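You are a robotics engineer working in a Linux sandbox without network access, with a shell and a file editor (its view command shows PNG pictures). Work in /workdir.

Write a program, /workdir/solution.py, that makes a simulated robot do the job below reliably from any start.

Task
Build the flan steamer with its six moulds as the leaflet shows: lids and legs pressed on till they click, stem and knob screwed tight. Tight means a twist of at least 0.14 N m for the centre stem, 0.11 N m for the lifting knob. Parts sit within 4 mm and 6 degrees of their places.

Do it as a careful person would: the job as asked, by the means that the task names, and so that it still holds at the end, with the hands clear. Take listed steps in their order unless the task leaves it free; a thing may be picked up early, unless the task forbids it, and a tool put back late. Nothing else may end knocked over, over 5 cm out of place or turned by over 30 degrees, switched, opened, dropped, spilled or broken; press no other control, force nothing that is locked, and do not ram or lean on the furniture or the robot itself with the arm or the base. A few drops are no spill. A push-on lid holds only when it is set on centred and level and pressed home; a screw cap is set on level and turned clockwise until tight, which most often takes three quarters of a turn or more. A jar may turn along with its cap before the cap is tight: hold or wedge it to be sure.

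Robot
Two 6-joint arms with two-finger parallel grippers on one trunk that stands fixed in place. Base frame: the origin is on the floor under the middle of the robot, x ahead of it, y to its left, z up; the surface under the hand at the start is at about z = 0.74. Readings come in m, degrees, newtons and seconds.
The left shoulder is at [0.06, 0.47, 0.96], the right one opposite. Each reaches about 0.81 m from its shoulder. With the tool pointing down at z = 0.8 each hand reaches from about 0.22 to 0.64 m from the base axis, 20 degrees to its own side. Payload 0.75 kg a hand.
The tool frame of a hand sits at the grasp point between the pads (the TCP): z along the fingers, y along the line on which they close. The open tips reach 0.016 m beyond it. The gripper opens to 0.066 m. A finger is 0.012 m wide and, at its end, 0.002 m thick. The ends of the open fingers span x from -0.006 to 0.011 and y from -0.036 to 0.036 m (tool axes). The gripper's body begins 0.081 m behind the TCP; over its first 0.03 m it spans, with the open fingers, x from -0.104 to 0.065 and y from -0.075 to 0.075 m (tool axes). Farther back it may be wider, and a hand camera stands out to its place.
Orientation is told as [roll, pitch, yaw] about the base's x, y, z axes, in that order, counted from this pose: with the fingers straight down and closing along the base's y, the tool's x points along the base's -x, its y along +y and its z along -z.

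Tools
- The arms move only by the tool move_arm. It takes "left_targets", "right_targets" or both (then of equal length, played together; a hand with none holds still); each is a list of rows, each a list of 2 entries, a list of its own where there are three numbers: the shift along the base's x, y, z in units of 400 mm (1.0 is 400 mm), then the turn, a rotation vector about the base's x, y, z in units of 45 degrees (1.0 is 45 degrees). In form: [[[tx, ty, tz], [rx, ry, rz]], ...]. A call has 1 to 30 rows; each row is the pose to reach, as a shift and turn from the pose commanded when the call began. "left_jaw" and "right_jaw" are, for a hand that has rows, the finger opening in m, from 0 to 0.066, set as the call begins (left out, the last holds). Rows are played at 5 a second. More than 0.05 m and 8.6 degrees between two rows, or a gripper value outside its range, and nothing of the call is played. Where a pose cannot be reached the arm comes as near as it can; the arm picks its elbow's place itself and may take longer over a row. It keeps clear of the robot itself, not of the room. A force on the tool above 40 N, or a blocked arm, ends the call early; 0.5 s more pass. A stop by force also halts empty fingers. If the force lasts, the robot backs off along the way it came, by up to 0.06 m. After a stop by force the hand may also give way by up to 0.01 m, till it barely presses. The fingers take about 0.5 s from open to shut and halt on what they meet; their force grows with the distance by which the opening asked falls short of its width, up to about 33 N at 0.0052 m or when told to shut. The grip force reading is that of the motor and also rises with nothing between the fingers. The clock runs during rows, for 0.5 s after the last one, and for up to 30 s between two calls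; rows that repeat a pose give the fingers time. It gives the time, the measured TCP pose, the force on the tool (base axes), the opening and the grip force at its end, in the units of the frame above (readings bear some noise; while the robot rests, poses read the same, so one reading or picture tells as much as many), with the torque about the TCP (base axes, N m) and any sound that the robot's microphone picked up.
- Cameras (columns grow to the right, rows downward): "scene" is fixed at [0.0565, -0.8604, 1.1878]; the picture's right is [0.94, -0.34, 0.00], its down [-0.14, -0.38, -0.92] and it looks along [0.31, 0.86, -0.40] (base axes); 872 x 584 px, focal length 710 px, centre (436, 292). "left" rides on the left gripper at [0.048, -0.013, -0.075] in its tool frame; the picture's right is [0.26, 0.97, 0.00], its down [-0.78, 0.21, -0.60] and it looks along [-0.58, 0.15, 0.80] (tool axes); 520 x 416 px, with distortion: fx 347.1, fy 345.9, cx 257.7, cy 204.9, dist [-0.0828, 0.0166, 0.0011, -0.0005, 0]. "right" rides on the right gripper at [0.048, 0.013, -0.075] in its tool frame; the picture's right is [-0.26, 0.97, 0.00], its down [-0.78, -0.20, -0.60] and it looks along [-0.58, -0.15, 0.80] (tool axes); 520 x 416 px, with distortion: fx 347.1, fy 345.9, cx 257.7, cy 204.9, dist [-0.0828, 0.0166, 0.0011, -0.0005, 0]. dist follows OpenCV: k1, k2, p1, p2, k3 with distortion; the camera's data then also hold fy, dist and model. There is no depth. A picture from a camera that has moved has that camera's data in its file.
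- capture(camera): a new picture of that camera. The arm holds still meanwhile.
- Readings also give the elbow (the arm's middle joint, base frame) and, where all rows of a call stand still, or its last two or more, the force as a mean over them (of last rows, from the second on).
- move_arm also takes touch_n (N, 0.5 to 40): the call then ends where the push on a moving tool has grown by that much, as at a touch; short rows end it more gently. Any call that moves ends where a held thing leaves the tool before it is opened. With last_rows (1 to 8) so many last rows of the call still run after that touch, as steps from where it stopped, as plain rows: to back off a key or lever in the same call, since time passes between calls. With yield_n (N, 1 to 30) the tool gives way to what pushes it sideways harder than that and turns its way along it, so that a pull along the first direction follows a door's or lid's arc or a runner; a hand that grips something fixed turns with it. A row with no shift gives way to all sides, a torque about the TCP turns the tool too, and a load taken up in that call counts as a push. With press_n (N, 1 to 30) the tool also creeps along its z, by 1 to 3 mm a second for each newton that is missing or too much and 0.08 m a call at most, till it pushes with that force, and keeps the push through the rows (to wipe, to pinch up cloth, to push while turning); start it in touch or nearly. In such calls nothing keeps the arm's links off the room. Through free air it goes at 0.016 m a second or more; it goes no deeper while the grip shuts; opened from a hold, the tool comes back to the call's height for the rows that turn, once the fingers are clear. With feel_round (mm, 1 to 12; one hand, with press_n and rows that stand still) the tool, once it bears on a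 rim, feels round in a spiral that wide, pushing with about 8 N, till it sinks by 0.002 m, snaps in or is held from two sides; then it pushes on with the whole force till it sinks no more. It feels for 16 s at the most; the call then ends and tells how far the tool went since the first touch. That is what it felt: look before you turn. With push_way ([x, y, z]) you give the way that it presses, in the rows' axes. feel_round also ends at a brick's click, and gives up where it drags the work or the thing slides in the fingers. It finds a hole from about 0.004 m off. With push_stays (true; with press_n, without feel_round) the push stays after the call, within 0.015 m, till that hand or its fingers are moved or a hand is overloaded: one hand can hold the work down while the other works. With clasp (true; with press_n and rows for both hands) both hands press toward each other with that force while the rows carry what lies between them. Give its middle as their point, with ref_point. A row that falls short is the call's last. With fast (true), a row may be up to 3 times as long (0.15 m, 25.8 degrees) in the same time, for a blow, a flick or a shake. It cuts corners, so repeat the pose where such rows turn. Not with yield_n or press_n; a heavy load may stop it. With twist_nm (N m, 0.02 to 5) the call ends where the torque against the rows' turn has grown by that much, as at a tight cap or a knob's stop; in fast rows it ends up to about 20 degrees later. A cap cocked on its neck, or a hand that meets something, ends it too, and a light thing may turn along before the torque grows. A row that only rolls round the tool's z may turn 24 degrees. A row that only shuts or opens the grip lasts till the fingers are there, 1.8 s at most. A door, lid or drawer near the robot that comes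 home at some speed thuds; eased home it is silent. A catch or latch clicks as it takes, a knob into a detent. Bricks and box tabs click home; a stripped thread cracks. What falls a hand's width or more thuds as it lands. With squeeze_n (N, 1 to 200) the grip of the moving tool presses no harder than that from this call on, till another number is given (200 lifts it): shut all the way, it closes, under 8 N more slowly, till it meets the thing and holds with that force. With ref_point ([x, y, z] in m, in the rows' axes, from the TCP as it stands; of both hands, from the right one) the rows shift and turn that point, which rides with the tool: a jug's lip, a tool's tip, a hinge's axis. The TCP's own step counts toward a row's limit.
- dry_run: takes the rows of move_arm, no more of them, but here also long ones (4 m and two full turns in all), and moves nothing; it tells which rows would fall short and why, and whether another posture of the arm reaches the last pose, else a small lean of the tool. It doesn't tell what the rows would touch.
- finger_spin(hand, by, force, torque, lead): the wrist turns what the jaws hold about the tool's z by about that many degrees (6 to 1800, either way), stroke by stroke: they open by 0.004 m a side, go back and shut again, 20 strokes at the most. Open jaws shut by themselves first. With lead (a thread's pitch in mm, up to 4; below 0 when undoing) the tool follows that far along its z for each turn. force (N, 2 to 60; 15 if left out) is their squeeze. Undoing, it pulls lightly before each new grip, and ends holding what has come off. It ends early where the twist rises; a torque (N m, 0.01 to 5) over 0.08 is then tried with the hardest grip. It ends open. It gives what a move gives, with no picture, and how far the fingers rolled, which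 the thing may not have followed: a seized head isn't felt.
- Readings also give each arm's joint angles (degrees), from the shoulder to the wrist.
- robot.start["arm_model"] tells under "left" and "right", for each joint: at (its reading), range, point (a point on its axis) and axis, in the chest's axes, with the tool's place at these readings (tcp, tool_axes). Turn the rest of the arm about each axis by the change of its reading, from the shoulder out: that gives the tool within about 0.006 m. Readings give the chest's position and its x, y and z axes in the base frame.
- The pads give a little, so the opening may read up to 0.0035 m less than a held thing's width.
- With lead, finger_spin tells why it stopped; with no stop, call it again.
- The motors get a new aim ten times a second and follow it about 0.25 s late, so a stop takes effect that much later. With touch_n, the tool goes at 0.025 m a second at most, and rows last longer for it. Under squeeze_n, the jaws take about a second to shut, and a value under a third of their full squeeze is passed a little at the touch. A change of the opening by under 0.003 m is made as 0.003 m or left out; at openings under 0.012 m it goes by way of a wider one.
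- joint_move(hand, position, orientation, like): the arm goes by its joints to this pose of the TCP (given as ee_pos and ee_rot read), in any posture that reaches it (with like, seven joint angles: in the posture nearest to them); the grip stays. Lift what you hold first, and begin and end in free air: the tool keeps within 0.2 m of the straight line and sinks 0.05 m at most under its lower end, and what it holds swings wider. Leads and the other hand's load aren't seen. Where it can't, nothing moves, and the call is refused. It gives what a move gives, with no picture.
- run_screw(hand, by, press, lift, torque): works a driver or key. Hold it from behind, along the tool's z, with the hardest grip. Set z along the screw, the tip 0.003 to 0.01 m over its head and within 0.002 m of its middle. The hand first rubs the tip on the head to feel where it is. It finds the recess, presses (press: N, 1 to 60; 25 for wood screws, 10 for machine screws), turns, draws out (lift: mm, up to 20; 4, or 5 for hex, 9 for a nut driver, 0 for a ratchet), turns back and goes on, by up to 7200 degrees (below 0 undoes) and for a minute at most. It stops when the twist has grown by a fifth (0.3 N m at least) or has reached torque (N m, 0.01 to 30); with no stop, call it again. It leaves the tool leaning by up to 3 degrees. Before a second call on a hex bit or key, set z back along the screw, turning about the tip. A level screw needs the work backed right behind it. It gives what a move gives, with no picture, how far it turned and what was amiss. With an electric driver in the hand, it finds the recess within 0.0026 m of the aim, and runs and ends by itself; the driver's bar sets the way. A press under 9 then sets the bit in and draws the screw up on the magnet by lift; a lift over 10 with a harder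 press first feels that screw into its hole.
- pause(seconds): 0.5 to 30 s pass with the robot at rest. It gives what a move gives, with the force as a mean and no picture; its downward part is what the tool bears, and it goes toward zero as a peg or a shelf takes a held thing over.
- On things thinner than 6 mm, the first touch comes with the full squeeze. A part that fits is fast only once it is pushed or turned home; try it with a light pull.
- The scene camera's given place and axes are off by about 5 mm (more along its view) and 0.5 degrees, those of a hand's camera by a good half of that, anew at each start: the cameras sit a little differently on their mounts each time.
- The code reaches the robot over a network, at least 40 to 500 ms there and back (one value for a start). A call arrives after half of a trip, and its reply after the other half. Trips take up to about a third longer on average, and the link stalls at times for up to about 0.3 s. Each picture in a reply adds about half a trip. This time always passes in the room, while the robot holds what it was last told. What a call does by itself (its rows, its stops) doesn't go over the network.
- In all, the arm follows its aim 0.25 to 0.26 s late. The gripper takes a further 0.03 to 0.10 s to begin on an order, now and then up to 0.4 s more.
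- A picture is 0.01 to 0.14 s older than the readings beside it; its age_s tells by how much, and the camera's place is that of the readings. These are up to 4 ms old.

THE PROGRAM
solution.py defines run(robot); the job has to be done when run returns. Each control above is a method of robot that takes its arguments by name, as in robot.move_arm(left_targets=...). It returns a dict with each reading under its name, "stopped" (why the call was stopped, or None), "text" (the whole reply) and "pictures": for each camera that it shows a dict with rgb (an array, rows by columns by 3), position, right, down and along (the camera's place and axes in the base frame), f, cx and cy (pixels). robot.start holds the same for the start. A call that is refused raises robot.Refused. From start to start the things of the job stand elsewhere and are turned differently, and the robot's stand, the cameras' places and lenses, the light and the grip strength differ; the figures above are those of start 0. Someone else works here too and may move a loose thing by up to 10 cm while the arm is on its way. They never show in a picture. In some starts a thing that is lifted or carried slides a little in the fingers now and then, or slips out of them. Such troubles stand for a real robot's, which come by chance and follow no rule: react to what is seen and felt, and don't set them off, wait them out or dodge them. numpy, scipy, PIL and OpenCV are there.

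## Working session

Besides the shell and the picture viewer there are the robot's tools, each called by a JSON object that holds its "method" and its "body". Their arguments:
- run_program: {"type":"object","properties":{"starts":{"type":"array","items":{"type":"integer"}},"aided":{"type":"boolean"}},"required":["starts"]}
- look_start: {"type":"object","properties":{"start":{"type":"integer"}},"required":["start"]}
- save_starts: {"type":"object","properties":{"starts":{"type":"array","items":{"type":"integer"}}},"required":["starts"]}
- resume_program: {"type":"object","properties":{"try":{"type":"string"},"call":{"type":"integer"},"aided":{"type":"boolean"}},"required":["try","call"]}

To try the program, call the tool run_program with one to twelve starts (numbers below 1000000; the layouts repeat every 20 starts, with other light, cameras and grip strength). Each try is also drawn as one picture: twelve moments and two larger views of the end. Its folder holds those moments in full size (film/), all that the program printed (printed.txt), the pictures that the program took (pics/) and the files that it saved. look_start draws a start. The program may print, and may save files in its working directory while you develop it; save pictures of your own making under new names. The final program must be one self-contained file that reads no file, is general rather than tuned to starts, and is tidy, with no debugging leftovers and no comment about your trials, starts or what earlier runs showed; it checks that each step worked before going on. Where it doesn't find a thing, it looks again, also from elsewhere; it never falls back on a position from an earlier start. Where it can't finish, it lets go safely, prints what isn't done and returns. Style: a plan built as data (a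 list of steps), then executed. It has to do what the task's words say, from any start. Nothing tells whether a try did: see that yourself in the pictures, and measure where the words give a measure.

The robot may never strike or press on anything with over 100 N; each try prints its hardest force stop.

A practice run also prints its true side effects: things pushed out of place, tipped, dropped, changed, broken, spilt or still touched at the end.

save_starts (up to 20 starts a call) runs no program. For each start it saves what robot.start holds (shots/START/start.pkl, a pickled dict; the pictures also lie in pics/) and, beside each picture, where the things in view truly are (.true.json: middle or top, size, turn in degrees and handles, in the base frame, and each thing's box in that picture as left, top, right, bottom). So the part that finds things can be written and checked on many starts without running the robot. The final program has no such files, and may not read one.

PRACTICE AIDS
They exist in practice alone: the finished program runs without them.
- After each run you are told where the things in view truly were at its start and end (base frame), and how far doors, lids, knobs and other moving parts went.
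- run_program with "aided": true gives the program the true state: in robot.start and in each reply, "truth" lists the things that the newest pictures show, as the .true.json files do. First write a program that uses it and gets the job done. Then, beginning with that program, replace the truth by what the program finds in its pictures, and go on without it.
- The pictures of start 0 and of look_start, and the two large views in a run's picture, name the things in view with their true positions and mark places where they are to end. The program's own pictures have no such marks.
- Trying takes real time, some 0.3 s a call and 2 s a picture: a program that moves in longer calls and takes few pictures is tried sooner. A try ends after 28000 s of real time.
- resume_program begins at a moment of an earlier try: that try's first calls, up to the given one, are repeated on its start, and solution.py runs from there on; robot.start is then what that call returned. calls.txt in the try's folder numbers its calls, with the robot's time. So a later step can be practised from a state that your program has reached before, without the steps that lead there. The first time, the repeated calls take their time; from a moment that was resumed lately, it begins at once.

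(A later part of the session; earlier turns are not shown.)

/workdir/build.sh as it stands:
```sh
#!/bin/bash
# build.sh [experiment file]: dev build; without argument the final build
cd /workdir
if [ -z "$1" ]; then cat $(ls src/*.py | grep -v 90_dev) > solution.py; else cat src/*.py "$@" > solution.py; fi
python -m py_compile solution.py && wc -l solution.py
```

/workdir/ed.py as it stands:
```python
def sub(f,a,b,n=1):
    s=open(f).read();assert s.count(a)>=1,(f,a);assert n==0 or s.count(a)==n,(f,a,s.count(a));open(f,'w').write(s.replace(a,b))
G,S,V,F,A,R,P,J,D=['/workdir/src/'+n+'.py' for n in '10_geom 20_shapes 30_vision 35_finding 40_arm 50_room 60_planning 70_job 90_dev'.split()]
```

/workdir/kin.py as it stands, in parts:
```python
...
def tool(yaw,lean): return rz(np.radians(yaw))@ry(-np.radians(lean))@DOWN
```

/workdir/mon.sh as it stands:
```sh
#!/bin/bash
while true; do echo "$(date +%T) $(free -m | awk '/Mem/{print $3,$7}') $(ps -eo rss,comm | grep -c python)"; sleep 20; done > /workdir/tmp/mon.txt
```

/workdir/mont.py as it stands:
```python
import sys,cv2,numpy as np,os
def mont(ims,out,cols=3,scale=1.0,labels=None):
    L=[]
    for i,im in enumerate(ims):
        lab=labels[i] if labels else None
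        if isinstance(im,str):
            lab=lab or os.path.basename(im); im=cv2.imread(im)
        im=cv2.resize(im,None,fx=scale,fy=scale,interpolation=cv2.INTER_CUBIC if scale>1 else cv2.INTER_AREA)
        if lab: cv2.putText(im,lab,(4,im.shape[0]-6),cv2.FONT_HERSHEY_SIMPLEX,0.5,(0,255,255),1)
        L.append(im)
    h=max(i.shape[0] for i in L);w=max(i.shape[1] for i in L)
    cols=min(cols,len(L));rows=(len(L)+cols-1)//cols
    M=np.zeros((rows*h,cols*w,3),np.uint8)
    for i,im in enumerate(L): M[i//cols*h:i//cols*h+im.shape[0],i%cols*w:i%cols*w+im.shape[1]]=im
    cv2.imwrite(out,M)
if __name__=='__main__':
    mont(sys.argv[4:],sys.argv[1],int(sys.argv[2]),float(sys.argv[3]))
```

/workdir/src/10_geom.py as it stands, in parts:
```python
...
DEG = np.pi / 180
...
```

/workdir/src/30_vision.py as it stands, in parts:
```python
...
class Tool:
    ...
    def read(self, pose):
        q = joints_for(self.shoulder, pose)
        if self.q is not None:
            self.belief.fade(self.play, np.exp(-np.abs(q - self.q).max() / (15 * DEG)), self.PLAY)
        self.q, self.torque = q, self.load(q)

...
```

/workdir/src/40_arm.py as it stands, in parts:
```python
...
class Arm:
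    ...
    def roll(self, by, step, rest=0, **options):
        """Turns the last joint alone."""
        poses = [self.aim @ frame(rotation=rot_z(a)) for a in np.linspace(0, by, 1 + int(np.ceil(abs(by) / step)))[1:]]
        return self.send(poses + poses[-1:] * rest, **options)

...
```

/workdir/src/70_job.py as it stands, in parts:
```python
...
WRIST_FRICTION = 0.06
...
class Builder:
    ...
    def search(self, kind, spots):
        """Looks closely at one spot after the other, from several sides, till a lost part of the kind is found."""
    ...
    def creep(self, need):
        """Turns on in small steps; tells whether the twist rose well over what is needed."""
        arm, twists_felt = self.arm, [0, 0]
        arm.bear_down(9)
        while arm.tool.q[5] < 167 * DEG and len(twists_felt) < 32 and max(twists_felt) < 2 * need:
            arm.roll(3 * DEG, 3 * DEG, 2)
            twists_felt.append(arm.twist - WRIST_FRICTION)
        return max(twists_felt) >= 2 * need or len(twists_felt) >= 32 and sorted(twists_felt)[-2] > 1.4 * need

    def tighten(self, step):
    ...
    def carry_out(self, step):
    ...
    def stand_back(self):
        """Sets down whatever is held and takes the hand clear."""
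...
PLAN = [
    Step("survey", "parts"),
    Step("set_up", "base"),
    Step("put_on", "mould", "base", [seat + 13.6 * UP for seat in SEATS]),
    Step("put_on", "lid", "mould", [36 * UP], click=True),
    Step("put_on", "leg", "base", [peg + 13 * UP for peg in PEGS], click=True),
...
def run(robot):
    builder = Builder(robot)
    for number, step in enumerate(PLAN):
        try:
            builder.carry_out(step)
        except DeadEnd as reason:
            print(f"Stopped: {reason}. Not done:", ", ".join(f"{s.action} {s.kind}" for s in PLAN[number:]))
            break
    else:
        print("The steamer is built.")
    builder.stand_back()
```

{"method": "resume_program", "body": {"try": "029_start27", "call": 231, "aided": true}}

```text
start 27: the program ran to its end; ended at 515 s after 77 calls; force stops 0; side effects: none; picture: runs/030_start27/film.png
truly, at the start (base frame, m): steamer base middle [0.446, -0.019, 0.753], turned -84.0 degrees; pudding mould middle [0.475, 0.335, 0.765], turned -90.0 degrees; pudding mould middle [0.475, 0.245, 0.765], turned -90.0 degrees; pudding mould middle [0.475, 0.155, 0.765], turned -90.0 degrees; pudding mould middle [0.38, 0.359, 0.765], turned -110.0 degrees; pudding mould middle [0.55, 0.421, 0.761], turned 92.0 degrees; pudding mould middle [0.372, 0.135, 0.765], turned -62.0 degrees; steamer shelf middle [0.44, -0.255, 0.756], turned -90.0 degrees; mould lid middle [0.273, 0.337, 0.755], turned -90.0 degrees; mould lid middle [0.273, 0.245, 0.755], turned -90.0 degrees; mould lid middle [0.273, 0.153, 0.755], turned -90.0 degrees; mould lid middle [0.268, -0.222, 0.755], turned 101.0 degrees; mould lid middle [0.273, -0.305, 0.755], turned -90.0 degrees; mould lid middle [0.273, -0.397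, 0.755], turned -90.0 degrees; shelf leg middle [0.495, -0.373, 0.782], turned -90.0 degrees; shelf leg middle [0.46, -0.417, 0.782], turned -90.0 degrees
truly, at the end (base frame, m): steamer base middle [0.3, -0.014, 0.753], turned -89.0 degrees; pudding mould middle [0.249, -0.015, 0.774], turned -132.0 degrees; pudding mould middle [0.475, 0.245, 0.765], turned -90.0 degrees; pudding mould middle [0.475, 0.155, 0.765], turned -90.0 degrees; pudding mould middle [0.327, -0.058, 0.774], turned -165.0 degrees; pudding mould middle [0.55, 0.421, 0.761], turned 92.0 degrees; pudding mould middle [0.325, 0.032, 0.774], turned -85.0 degrees; steamer shelf middle [0.439, -0.255, 0.756], turned -90.0 degrees; mould lid middle [0.325, 0.032, 0.8], turned -121.0 degrees; mould lid middle [0.273, 0.245, 0.755], turned -90.0 degrees; mould lid middle [0.273, 0.153, 0.755], turned -90.0 degrees; mould lid middle [0.268, -0.222, 0.755], turned 100.0 degrees; mould lid middle [0.249, -0.015, 0.8], turned -45.0 degrees; mould lid middle [0.327, -0.058, 0.8], turned -104.0 degrees; shelf leg middle [0.267, -0.073, 0.792], turned -44.0 degrees; shelf leg middle [0.368, -0.013, 0.792], turned -50.0 degrees
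Traceback (most recent call last):
<run_path>.Trouble: dev stop
```

```bash
cd /workdir; grep -vE "sight|File|\^\^|^    " runs/030_start27/log.txt | cut -c1-130 | head -50
```

```text
 231    0s ===== put_on leg cpu 1
 231    0s take leg right [ 453.9 -419.6  744. ] yaw -0 lean -4
 235  409s   settled [ 0.7 -0.1  0.6] q [  8  26 103   0  53   4]
 236  411s   closed 12.6
 237  412s  insert [368.6 -10.5 751.7] yaw -0 lean -4
 241  420s   settled [ 0.2 -0.3  1.1] q [57 54 46  0 82  7]
 244  429s   in [ 0.3 -0.3  2.1] tilt 0.2 push -2.5
 245  430s    bear 6 push 7.4 [373.   -9.7 820.6]
 246  431s    bear 9 push 16.3 [373.1  -9.6 820.5]
 247  432s    bear 12 push 19.2 [372.9  -9.8 820.4]
 254  440s   settled [ 0.1 -0.1 -0.1] q [56 53 47  0 82  7]
 255  441s   closed 4.5
 256  442s    bear 6 push 14.5 [373.4  -8.9 840.6]
 257  443s    bear 9 push 12.0 [373.3  -9.3 840.6]
 258  444s    bear 12 push 13.4 [373.2  -9.8 840.4]
 259  445s    bear 15 push 16.9 [373.3  -9.8 840.3]
 260  446s    bear 18 push 18.6 [373.4  -9.1 840.2]
 261  447s    bear 21 push 21.6 [373.6  -8.8 840.1]
 262  448s    bear 24 push 24.4 [373.1  -9.6 838.6]
 263  449s    bear 27 push 22.6 [372.5 -10.2 834.3]
  #264 move_arm   heard: snap
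 264  450s    bear 30 push 24.7 [373.3 -10.  833.1]
 267  454s take leg right [ 490.  -376.2  744. ] yaw 15 lean 0
 271  461s   settled [0.4 0.4 0.4] q [13 30 96 -1 52 -5]
 272  463s   closed 12.3
 273  464s  insert [269.3 -73.1 751.9] yaw 15 lean 0
 282  478s   settled [ 0.  -0.  -0.2] q [63 29 94 -1 56 -1]
 285  486s   in [ 0.1 -0.4  1.5] tilt 0.1 push 7.8
 286  487s    bear 6 push 13.2 [267.8 -72.  820.1]
 287  488s    bear 9 push 15.3 [267.7 -72.1 820. ]
 288  489s    bear 12 push 15.6 [267.7 -72.4 820. ]
 289  490s    bear 15 push 17.7 [267.9 -72.7 819.9]
 290  491s    bear 18 push 17.5 [267.7 -73.2 819.8]
 291  492s    bear 21 push 21.3 [267.4 -73.4 819.7]
 297  499s   settled [-0.7  0.4  0.1] q [63 28 93 -1 58 -1]
 298  500s   closed 4.5
 299  502s    bear 6 push 12.0 [267.6 -70.5 840.9]
 300  502s    bear 9 push 15.1 [267.4 -70.7 840.8]
 301  504s    bear 12 push 15.1 [267.3 -70.9 840.8]
 302  504s    bear 15 push 16.5 [267.2 -71.7 840.8]
 303  506s    bear 18 push 20.5 [267.2 -71.7 840.7]
  #304 move_arm   heard: snap
 304  506s    bear 21 push 18.7 [268.  -71.8 839.4]
 307  511s ===== put_on shelf cpu 7
Traceback (most recent call last):
<run_path>.Trouble: dev stop
 308  515s END cpu 7
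```

```bash
cd /workdir; cat > sl.py <<'E'
"""slides in the fingers: first sight of the load after a take"""
import sys,glob,re
for f in sorted(sum((glob.glob('runs/%s_start*/log.txt'%r) for r in sys.argv[1:]),[])):
    L=open(f).read().splitlines();out=[]
    for i,l in enumerate(L):
        if re.search(r's  (insert|set_down)',l):
            S=[]
            for m in L[i+1:i+6]:
                w=m.split()
                if len(w)>6 and w[2]=='sight' and w[4]=='1' and (not S or w[0]==S[0][0]): S.append(w)
            if len(S)>1: out.append(S[0][0]+' '+S[0][3]+' '+' > '.join(w[6]+''.join(' '+x for x in w[7:]) for w in S[:2]))
        if 'slipped out' in l: out.append(l)
    if out: print(f.split('/')[1],*out,sep='\n    ')
E
python sl.py 027 028 029 | cut -c1-120
```

```text
027_start0
    71 mould 0.82 [ 4.9 -0.1 42.7] > 0.84 [302.4 -14. 739.8]
027_start12
    62 mould 0.84 [10.9 -0.1 42.5] > 0.85 [301.3 -43.5 740.1]
027_start14
    55 base 0.19 [ 5.6 0. 32.9] > 0.33 [ 5.6 0. 32.9]
    70 mould 0.84 [ 8.3 -0. 42.8] > 0.84 [307. -14.4 739.6]
    205 lid 0.35 [ 2.6 0.2 29.6] > 0.45 [ 2.6 0.2 29.6]
    227 lid 0.17 [ 2.6 0.2 29.6] > 0.77 [-0.1 -0. 26.4]
    293 leg 0.45 [ 4.5 0. 62.1] > 0.72 [ 4. 1. 61.9]
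027_start16
    53 base 0.21 [11.7 -0. 34. ] > 0.79 [14.1 0.1 40.1]
    67 mould 0.77 [14.3 0.7 40.8] > 0.84 [370.4 -33. 739.9]
    356 stem 0.54 [ 3.2 0.3 129.7] > 0.12 [ 3.5 0.1 129.1]
    529 lid 0.44 [ 4.3 -0. 30.6] > 0.70 [ 3.4 -0.1 26.7]
027_start17
    67 mould 0.84 [ 5.8 -0.1 43.6] > 0.88 [356.7 25.6 739.9]
    230 lid 0.54 [ 6.2 -0.3 28.6] > 0.74 [ 6.6 -0.4 28.6]
    599 lid 0.21 [ 4.6 -0.7 28.9] > 0.49 [ 4.6 -0.7 28.9]
027_start18
    67 mould 0.82 [ 9.7 0.1 44.1] > 0.86 [406.3 42.1 740.7]
027_start2
    68 mould 0.78 [15.1 -0.1 40.8] > 0.75 [362. -39.8 739.9]
    138 lid 0.51 [ 4.5 -0.1 28.9] > 0.80 [ 4.4 0.1 26.9]
027_start3
    64 mould 0.79 [18.9 0. 39.1] > 0.75 [362.2 -74.7 740. ]
027_start4
    77 mould 0.84 [13.6 0.6 41.4] > 0.83 [364.8 -19.1 739.8]
    261 leg 0.13 [ 2.5 0.1 66.4] > 0.21 [ 2.5 0.1 66.4]
027_start6
    73 mould 0.84 [12.7 0.2 41.9] > 0.84 [361.6 -15.7 739.7]
028_start14
    set_up base: a part slipped out
    83 mould 0.82 [ 8.5 0.8 42. ] > 0.85 [304.2 -17.1 739.6]
028_start17
    61 base 0.26 [10.9 0. 33. ] > 0.33 [10.9 0. 33. ]
    76 mould 0.83 [ 5.9 -0.1 43.7] > 0.84 [354. 25.2 739.9]
028_start4
    70 mould 0.85 [13.3 0.4 41.4] > 0.79 [362.1 -17.6 739.7]
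028_start9
    64 mould 0.82 [ 7.8 -0.1 43.2] > 0.86 [301.6 -15.3 740. ]
029_start25
    65 mould 0.79 [ 8.9 -0. 42.9] > 0.86 [306.3 -16.5 739.6]
    531 lid 0.32 [ 3.9 0.9 28.8] > 0.50 [ 3.9 0.9 28.8]
029_start27
    70 mould 0.88 [ 8.2 -0. 44. ] > 0.84 [301.9 -14.6 739.7]
029_start28
    66 mould 0.81 [ 4.9 -0. 43.3] > 0.84 [367.9 27.9 739.7]
    264 leg 0.21 [ 6.1 -0.1 67.2] > 0.44 [ 6.1 -0.1 67.2]
029_start29
    66 mould 0.80 [ 8.7 -0.2 41.9] > 0.84 [300.7 -16.3 740. ]
    put_on shelf: a part slipped out
    510 knob 0.43 [ 3.6 0. 29.8] > 0.50 [ 3.6 0. 29.8]
029_start30
    50 base 0.40 [ 3. -0.1 34.1] > 0.70 [ 3.7 -0.1 34.3]
    66 mould 0.83 [ 8.4 0. 43.5] > 0.87 [302.7 -15.9 739.7]
    312 stem 0.41 [ 2.2 0.4 129.1] > 0.66 [ 2.7 0.2 132.6]
029_start31
    50 base 0.42 [10.7 0.1 32.9] > 0.46 [10.7 0.1 32.9]
    64 mould 0.84 [ 7.6 -0.2 43.5] > 0.82 [313.6 -15.7 739.8]
029_start33
    66 mould 0.82 [ 8.6 0.1 42.5] > 0.85 [314.6 -13.6 739.8]
029_start35
    64 mould 0.75 [ 7.8 -0. 42.7] > 0.81 [309. -17.8 739.6]
    224 leg 0.26 [-1.3 0.2 65.2] > 0.14 [-1.3 0.2 65.2]
029_start38
    53 base 0.10 [10.1 -0.1 32.2] > 0.16 [10.1 -0.1 32.2]
    89 mould 0.80 [ 5.9 0.1 42.5] > 0.85 [403.5 41.8 740.3]
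    put_on shelf: a part slipped out
029_start39
    63 mould 0.85 [ 9.6 -0.2 42.2] > 0.84 [311.1 -39.8 739.6]
    241 leg 0.22 [ 3.5 0.1 65.6] > 0.26 [ 3.5 0.1 65.6]
```

```bash
cd /workdir; for p in "28 264" "35 224" "39 241" "29 510"; do set -- $p; grep -E -B3 -A11 -m1 "^ *$2 .*sight" runs/029_start$1/log.txt | grep -v "sight base" | cut -c1-90; echo; done; python mont.py tmp/m.png 4 0.9 runs/029_start28/v0264.jpg runs/029_start35/v0224.jpg runs/029_start39/v0241.jpg runs/029_start29/v0510.jpg
```

```text
 260  547s   settled [-0.5 -0.3  0.2] q [20 54 52  0 72 -7]
 261  549s   closed 12.5
 262  551s  insert [329.9 -28.5 751.1] yaw 30 lean 4
 264  556s    sight leg 1 s0.1 0.21 [ 6.1 -0.1 67.2]
 264  556s    sight leg 1 s3.0 0.44 [ 6.1 -0.1 67.2]
 264  556s    sight leg 1 s2.5 0.43 [ 6.1 -0.1 67.2]
 266  564s    sight leg 1 s0.1 0.52 [ 6.  0. 67.]
 266  564s    sight leg 1 s3.0 0.55 [ 6.1 -0.1 67.2]
 266  564s    sight leg 1 s2.5 0.57 [ 6.1 -0.1 67.2]
 272  580s   settled [1.2 1.4 0.7] q [59 39 76 -1 63  4]
 274  586s    sight leg 1 s0.1 0.63 [ 5.7  0.  67. ]
 275  589s   in [-0.8 -0.2  1.8] tilt 0.0 push 0.6

 220  412s   settled [-0.2 -0.2 -1.4] q [ 8 35 89 -3 61  6]
 221  414s   closed 12.6
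 222  416s  insert [270.7  41.5 751.7] yaw 0 lean -4
 224  422s    sight leg 1 s0.1 0.26 [-1.3  0.2 65.2]
 224  422s    sight leg 1 s3.0 0.14 [-1.3  0.2 65.2]
 224  422s    sight leg 1 s2.5 0.26 [-1.3  0.2 65.2]
 226  431s    sight leg 1 s0.1 0.24 [-1.3  0.2 65.2]
 226  431s    sight leg 1 s3.0 0.09 [-1.3  0.2 65.2]
 226  431s    sight leg 1 s2.5 0.30 [-1.3  0.2 65.2]
 232  445s   settled [ 0.  -0.4 -0.9] q [68 54 49 -4 82 -9]
 234  452s    sight leg 1 s0.1 0.27 [-1.3  0.2 65.2]
 234  452s    sight leg 1 s3.0 -0.01 [-1.3  0.2 65.2]
 234  452s    sight leg 1 s2.5 0.28 [-1.3  0.2 65.2]

 237  406s   settled [ 0.2  0.2 -0.9] q [ 2 32 94 -4 54  2]
 238  408s   closed 12.5
 239  410s  insert [273.3  18.1 751.7] yaw 0 lean 0
 241  416s    sight leg 1 s0.1 0.22 [ 3.5  0.1 65.6]
 241  416s    sight leg 1 s3.0 0.26 [ 3.5  0.1 65.6]
 241  416s    sight leg 1 s2.5 0.25 [ 3.5  0.1 65.6]
 243  424s    sight leg 1 s0.1 0.19 [ 3.5  0.1 65.6]
 243  424s    sight leg 1 s3.0 0.24 [ 3.5  0.1 65.6]
 243  424s    sight leg 1 s2.5 0.10 [ 3.5  0.1 65.6]
 243  424s   settled [ 0.1 -0.5  1.3] q [68 45 65 -4 70 -8]
 245  436s    sight leg 1 s0.1 0.43 [ 3.5  0.1 65.6]
 245  436s    sight leg 1 s3.0 -0.04 [ 3.5  0.1 65.6]
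 245  436s    sight leg 1 s2.5 0.31 [ 3.5  0.1 65.6]

 506 1029s   settled [ 0.2 -0.8  0.9] q [ 1 35 97 -1 48 11]
 507 1031s   closed 38.6
 508 1033s  insert [298.5 -19.3 900.6] yaw -10 lean -0
 510 1039s    sight knob 1 s0.1 0.43 [ 3.6  0.  29.8]
 510 1039s    sight knob 1 s3.0 0.50 [ 3.6  0.  29.8]
 510 1039s    sight knob 1 s2.5 0.75 [ 3.   0.4 30.8]
 512 1047s    sight knob 1 s0.1 0.76 [ 3.   0.4 30.8]
 514 1051s   settled [0.2 0.6 0.8] q [62 34 63 -1 83 -1]
 516 1058s    sight knob 1 s0.1 0.73 [ 3.1  0.4 30.8]
 516 1058s   in [-0.2 -0.6  6.7] tilt 0.0 push 14.2
 520 1064s    sight knob 1 s0.0 0.78 [ -0.3  -0.5 154. ]
```

View /workdir/tmp/m.png

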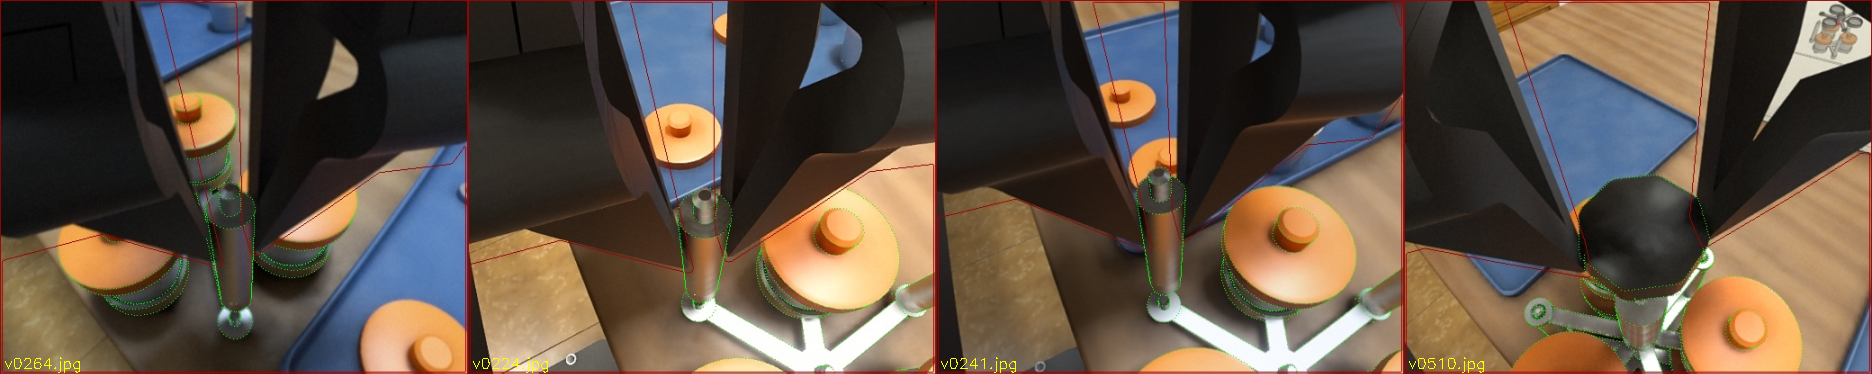

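```bash
cd /workdir; cat > tw.py <<'E'
import sys,glob,re
for f in sorted(sum((glob.glob('runs/%s_start*/log.txt'%r) for r in sys.argv[1:]),[])):
    for part in open(f).read().split('===== ')[1:]:
        if part.startswith('tighten'):
            R=[[float(x) for x in m] for m in re.findall(r'roll (-?\d+) q6 (-?\d+) twist (-?[\d.]+)',part)]
            hs=re.findall(r'sight (?:stem|knob) 1 \S+ \S+ \[.* (\S+) ?\]',part)
            print(f.split('/')[1][4:],part.split()[1],'h',hs[-1:],'strokes',*['%d'%(100*t) for b,q,t in R if b>100 and q>150],'| stop',*['%d'%(100*t) for b,q,t in R if b>100 and q<=150],'| creep',*['%d'%(100*t) for b,q,t in R if b==3])
E
python tw.py 029 027 | cut -c1-170
```

```text
start0 stem h ['15.2'] strokes 5 8 9 7 | stop 0 | creep 23 28 34 32 44
start0 knob h ['148.3'] strokes 5 2 3 3 6 3 | stop 7 | creep 24 30
start12 stem h ['15.'] strokes 8 6 8 6 | stop -1 | creep 23 30 32 31 32 39
start12 knob h ['148.2'] strokes 8 6 5 6 7 1 | stop -5 | creep 21 21 20 41
start14 stem h ['14.6'] strokes -2 2 0 1 | stop 8 | creep 25 27 30 37
start14 knob h ['148.2'] strokes 8 4 4 5 0 6 | stop -2 | creep 21 23 38
start16 stem h ['15.'] strokes 6 3 4 5 | stop 1 | creep 23 28 28 28 42
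start16 knob h ['148.2'] strokes 6 8 3 3 5 5 | stop 3 | creep 21 25 21 55
start17 stem h ['14.8'] strokes 4 6 6 3 | stop -4 | creep 23 24 23 11 16 24 31 25 30 41
start17 knob h ['148.9'] strokes 4 6 5 3 6 3 | stop -4 | creep 21 21 22 21 28
start18 stem h ['14.9'] strokes 6 3 1 5 | stop -7 | creep 24 31 27 26 43
start2 stem h ['14.6'] strokes 1 6 6 5 | stop -1 | creep 28 31 27 31 42
start2 knob h ['148.3'] strokes 7 2 2 8 9 4 | stop -3 | creep 21 17 25 27 44
start3 stem h ['15.'] strokes -2 2 -1 8 | stop -3 | creep 22 25 23 28 40
start3 knob h ['148.5'] strokes 3 -1 -2 0 3 1 | stop -6 | creep 19 19 20 70
start4 stem h ['15.3'] strokes 4 2 5 3 | stop 2 | creep 28 28 31 43
start4 knob h ['149.'] strokes 7 4 2 2 3 5 | stop -2 | creep 25 23 23 55
start6 stem h ['15.1'] strokes 4 7 6 1 | stop 14 | creep 19 25 28 27 30 38
start6 knob h ['148.4'] strokes 2 2 5 1 4 2 | stop -3 | creep 23 20 26 66
start25 stem h ['15.3'] strokes 3 2 0 2 | stop -4 | creep 21 25 26 31 27 40
start25 knob h ['148.7'] strokes 4 1 7 0 3 2 | stop 0 | creep 19 25 20 68
start28 stem h ['15.'] strokes 7 3 4 4 | stop -2 | creep 22 26 31 26 37
start28 knob h ['148.8'] strokes 6 5 3 3 6 3 | stop -4 | creep 22 22 42
start29 stem h ['15.1'] strokes 0 2 4 5 | stop -3 | creep 24 24 32 26 32 41
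start29 knob h ['149.'] strokes 1 3 3 6 3 1 | stop 5 | creep 20 20 21 56
start30 stem h ['15.1'] strokes 4 2 4 1 | stop 9 | creep 24 26 30 25 37
start30 knob h ['148.2'] strokes 2 4 -1 3 4 3 | stop 0 | creep 19 22 20 60
start31 stem h ['14.9'] strokes 6 -2 3 3 | stop 10 | creep 19 26 22 31 26 28 36
start31 knob h ['147.7'] strokes 1 5 5 2 5 0 | stop -4 | creep 20 24 20 74
start33 stem h ['14.4'] strokes 5 6 -1 4 | stop 0 | creep 23 28 30 30 28 25 19 13 17 35
start33 knob h ['148.2'] strokes 5 5 4 3 3 4 | stop 4 | creep 19 25 24 24 67
start35 stem h ['14.8'] strokes 2 0 -3 2 | stop 11 | creep 28 28 19 35
start35 knob h ['148.6'] strokes 3 3 4 3 4 2 | stop -9 | creep 16 13 62
start39 stem h ['14.8'] strokes -1 3 2 7 | stop 9 | creep 22 22 27 27 36
start39 knob h ['148.3'] strokes 0 4 -1 0 0 0 | stop 0 | creep 27 24 23 57
```

View /workdir/runs/029_start30/film.png

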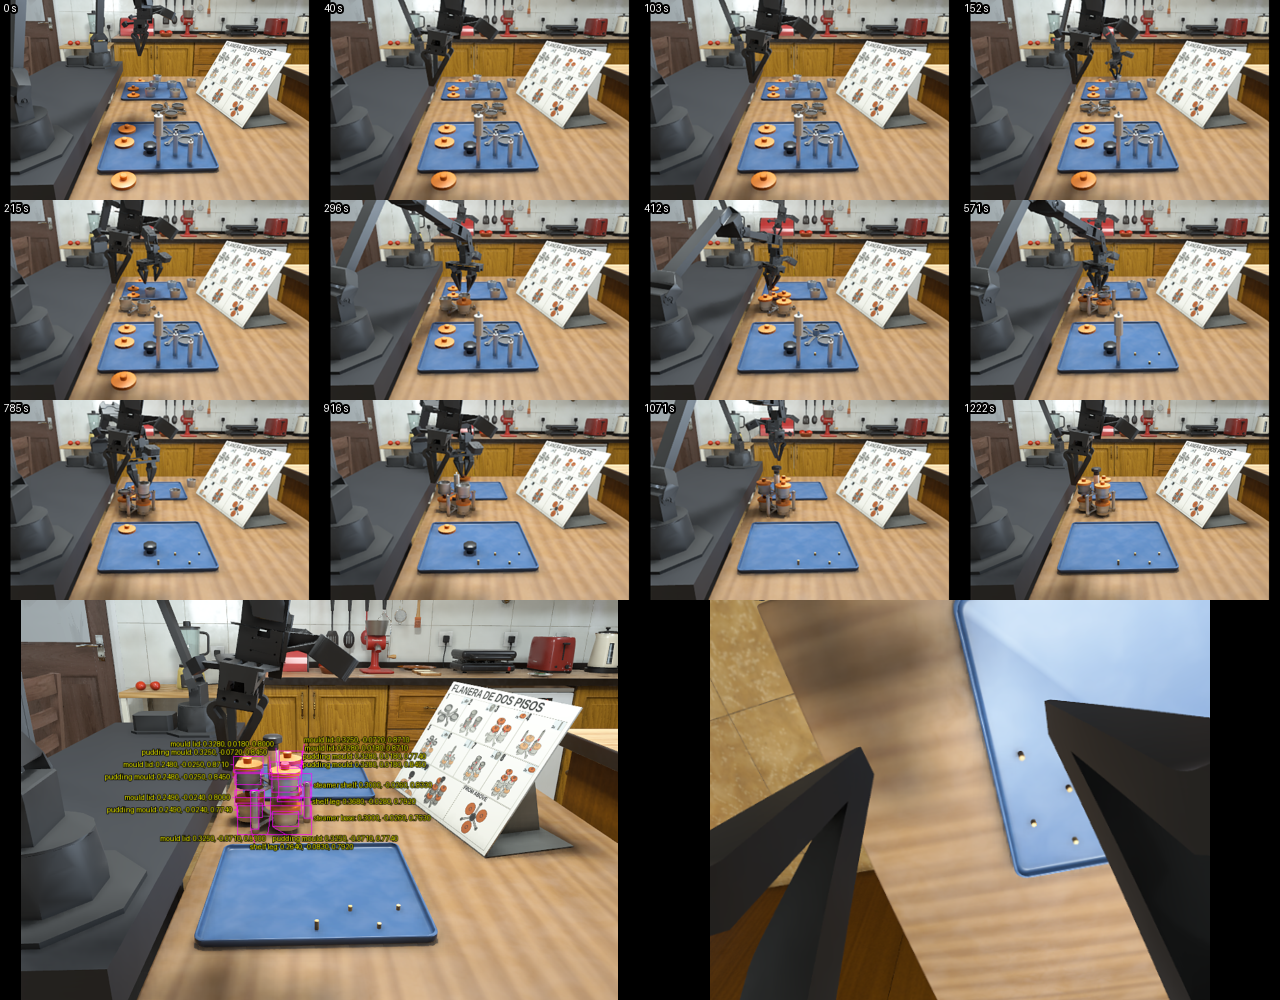

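```bash
cd /workdir; python - <<'E'
from ed import *
sub(J,'''        while arm.tool.q[5] < 167 * DEG and len(twists_felt) < 32 and max(twists_felt) < 2 * need:
            arm.roll(3 * DEG, 3 * DEG, 2)
            twists_felt.append(arm.twist - WRIST_FRICTION)
        return max(twists_felt) >= 2 * need or len(twists_felt) >= 32 and sorted(twists_felt)[-2] > 1.4 * need
''','''        while arm.tool.q[5] < 167 * DEG and len(twists_felt) < 48 and max(twists_felt) < 2 * need:
            arm.roll(2 * DEG, 2 * DEG, 2)
            twists_felt.append(arm.twist - WRIST_FRICTION)
        return max(twists_felt) >= 2 * need or len(twists_felt) >= 48 and sorted(twists_felt)[-3] > 1.4 * need
''')
sub(J,'''    builder = Builder(robot)
    for number, step in enumerate(PLAN):
        try:
            builder.carry_out(step)
        except DeadEnd as reason:
            print(f"Stopped: {reason}. Not done:", ", ".join(f"{s.action} {s.kind}" for s in PLAN[number:]))
            break
    else:
        print("The steamer is built.")
    builder.stand_back()
''','''    builder, to_do = Builder(robot), list(PLAN)
    try:
        while to_do:
            builder.carry_out(to_do[0])
            to_do.pop(0)
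        print("The steamer is built.")
    except DeadEnd as reason:
        print(f"Stopped: {reason}. Not done:", ", ".join(f"{step.action} {step.kind}" for step in to_do))
    finally:
        builder.stand_back()
''')
E
sed -i 's/if b==3/if b in(2,3)/' tw.py; ./build.sh ex/none.py; (bash mon.sh >/dev/null 2>&1 &) ; sleep 2; cat tmp/mon.txt; which setsid nohup free
```

```text
1906 solution.py
00:20:28 363 3621 1
/bin/nohup
/sbin/freewhich: no setsid in (/usr/local/sbin:/usr/local/bin:/usr/sbin:/usr/bin:/sbin:/bin)
```

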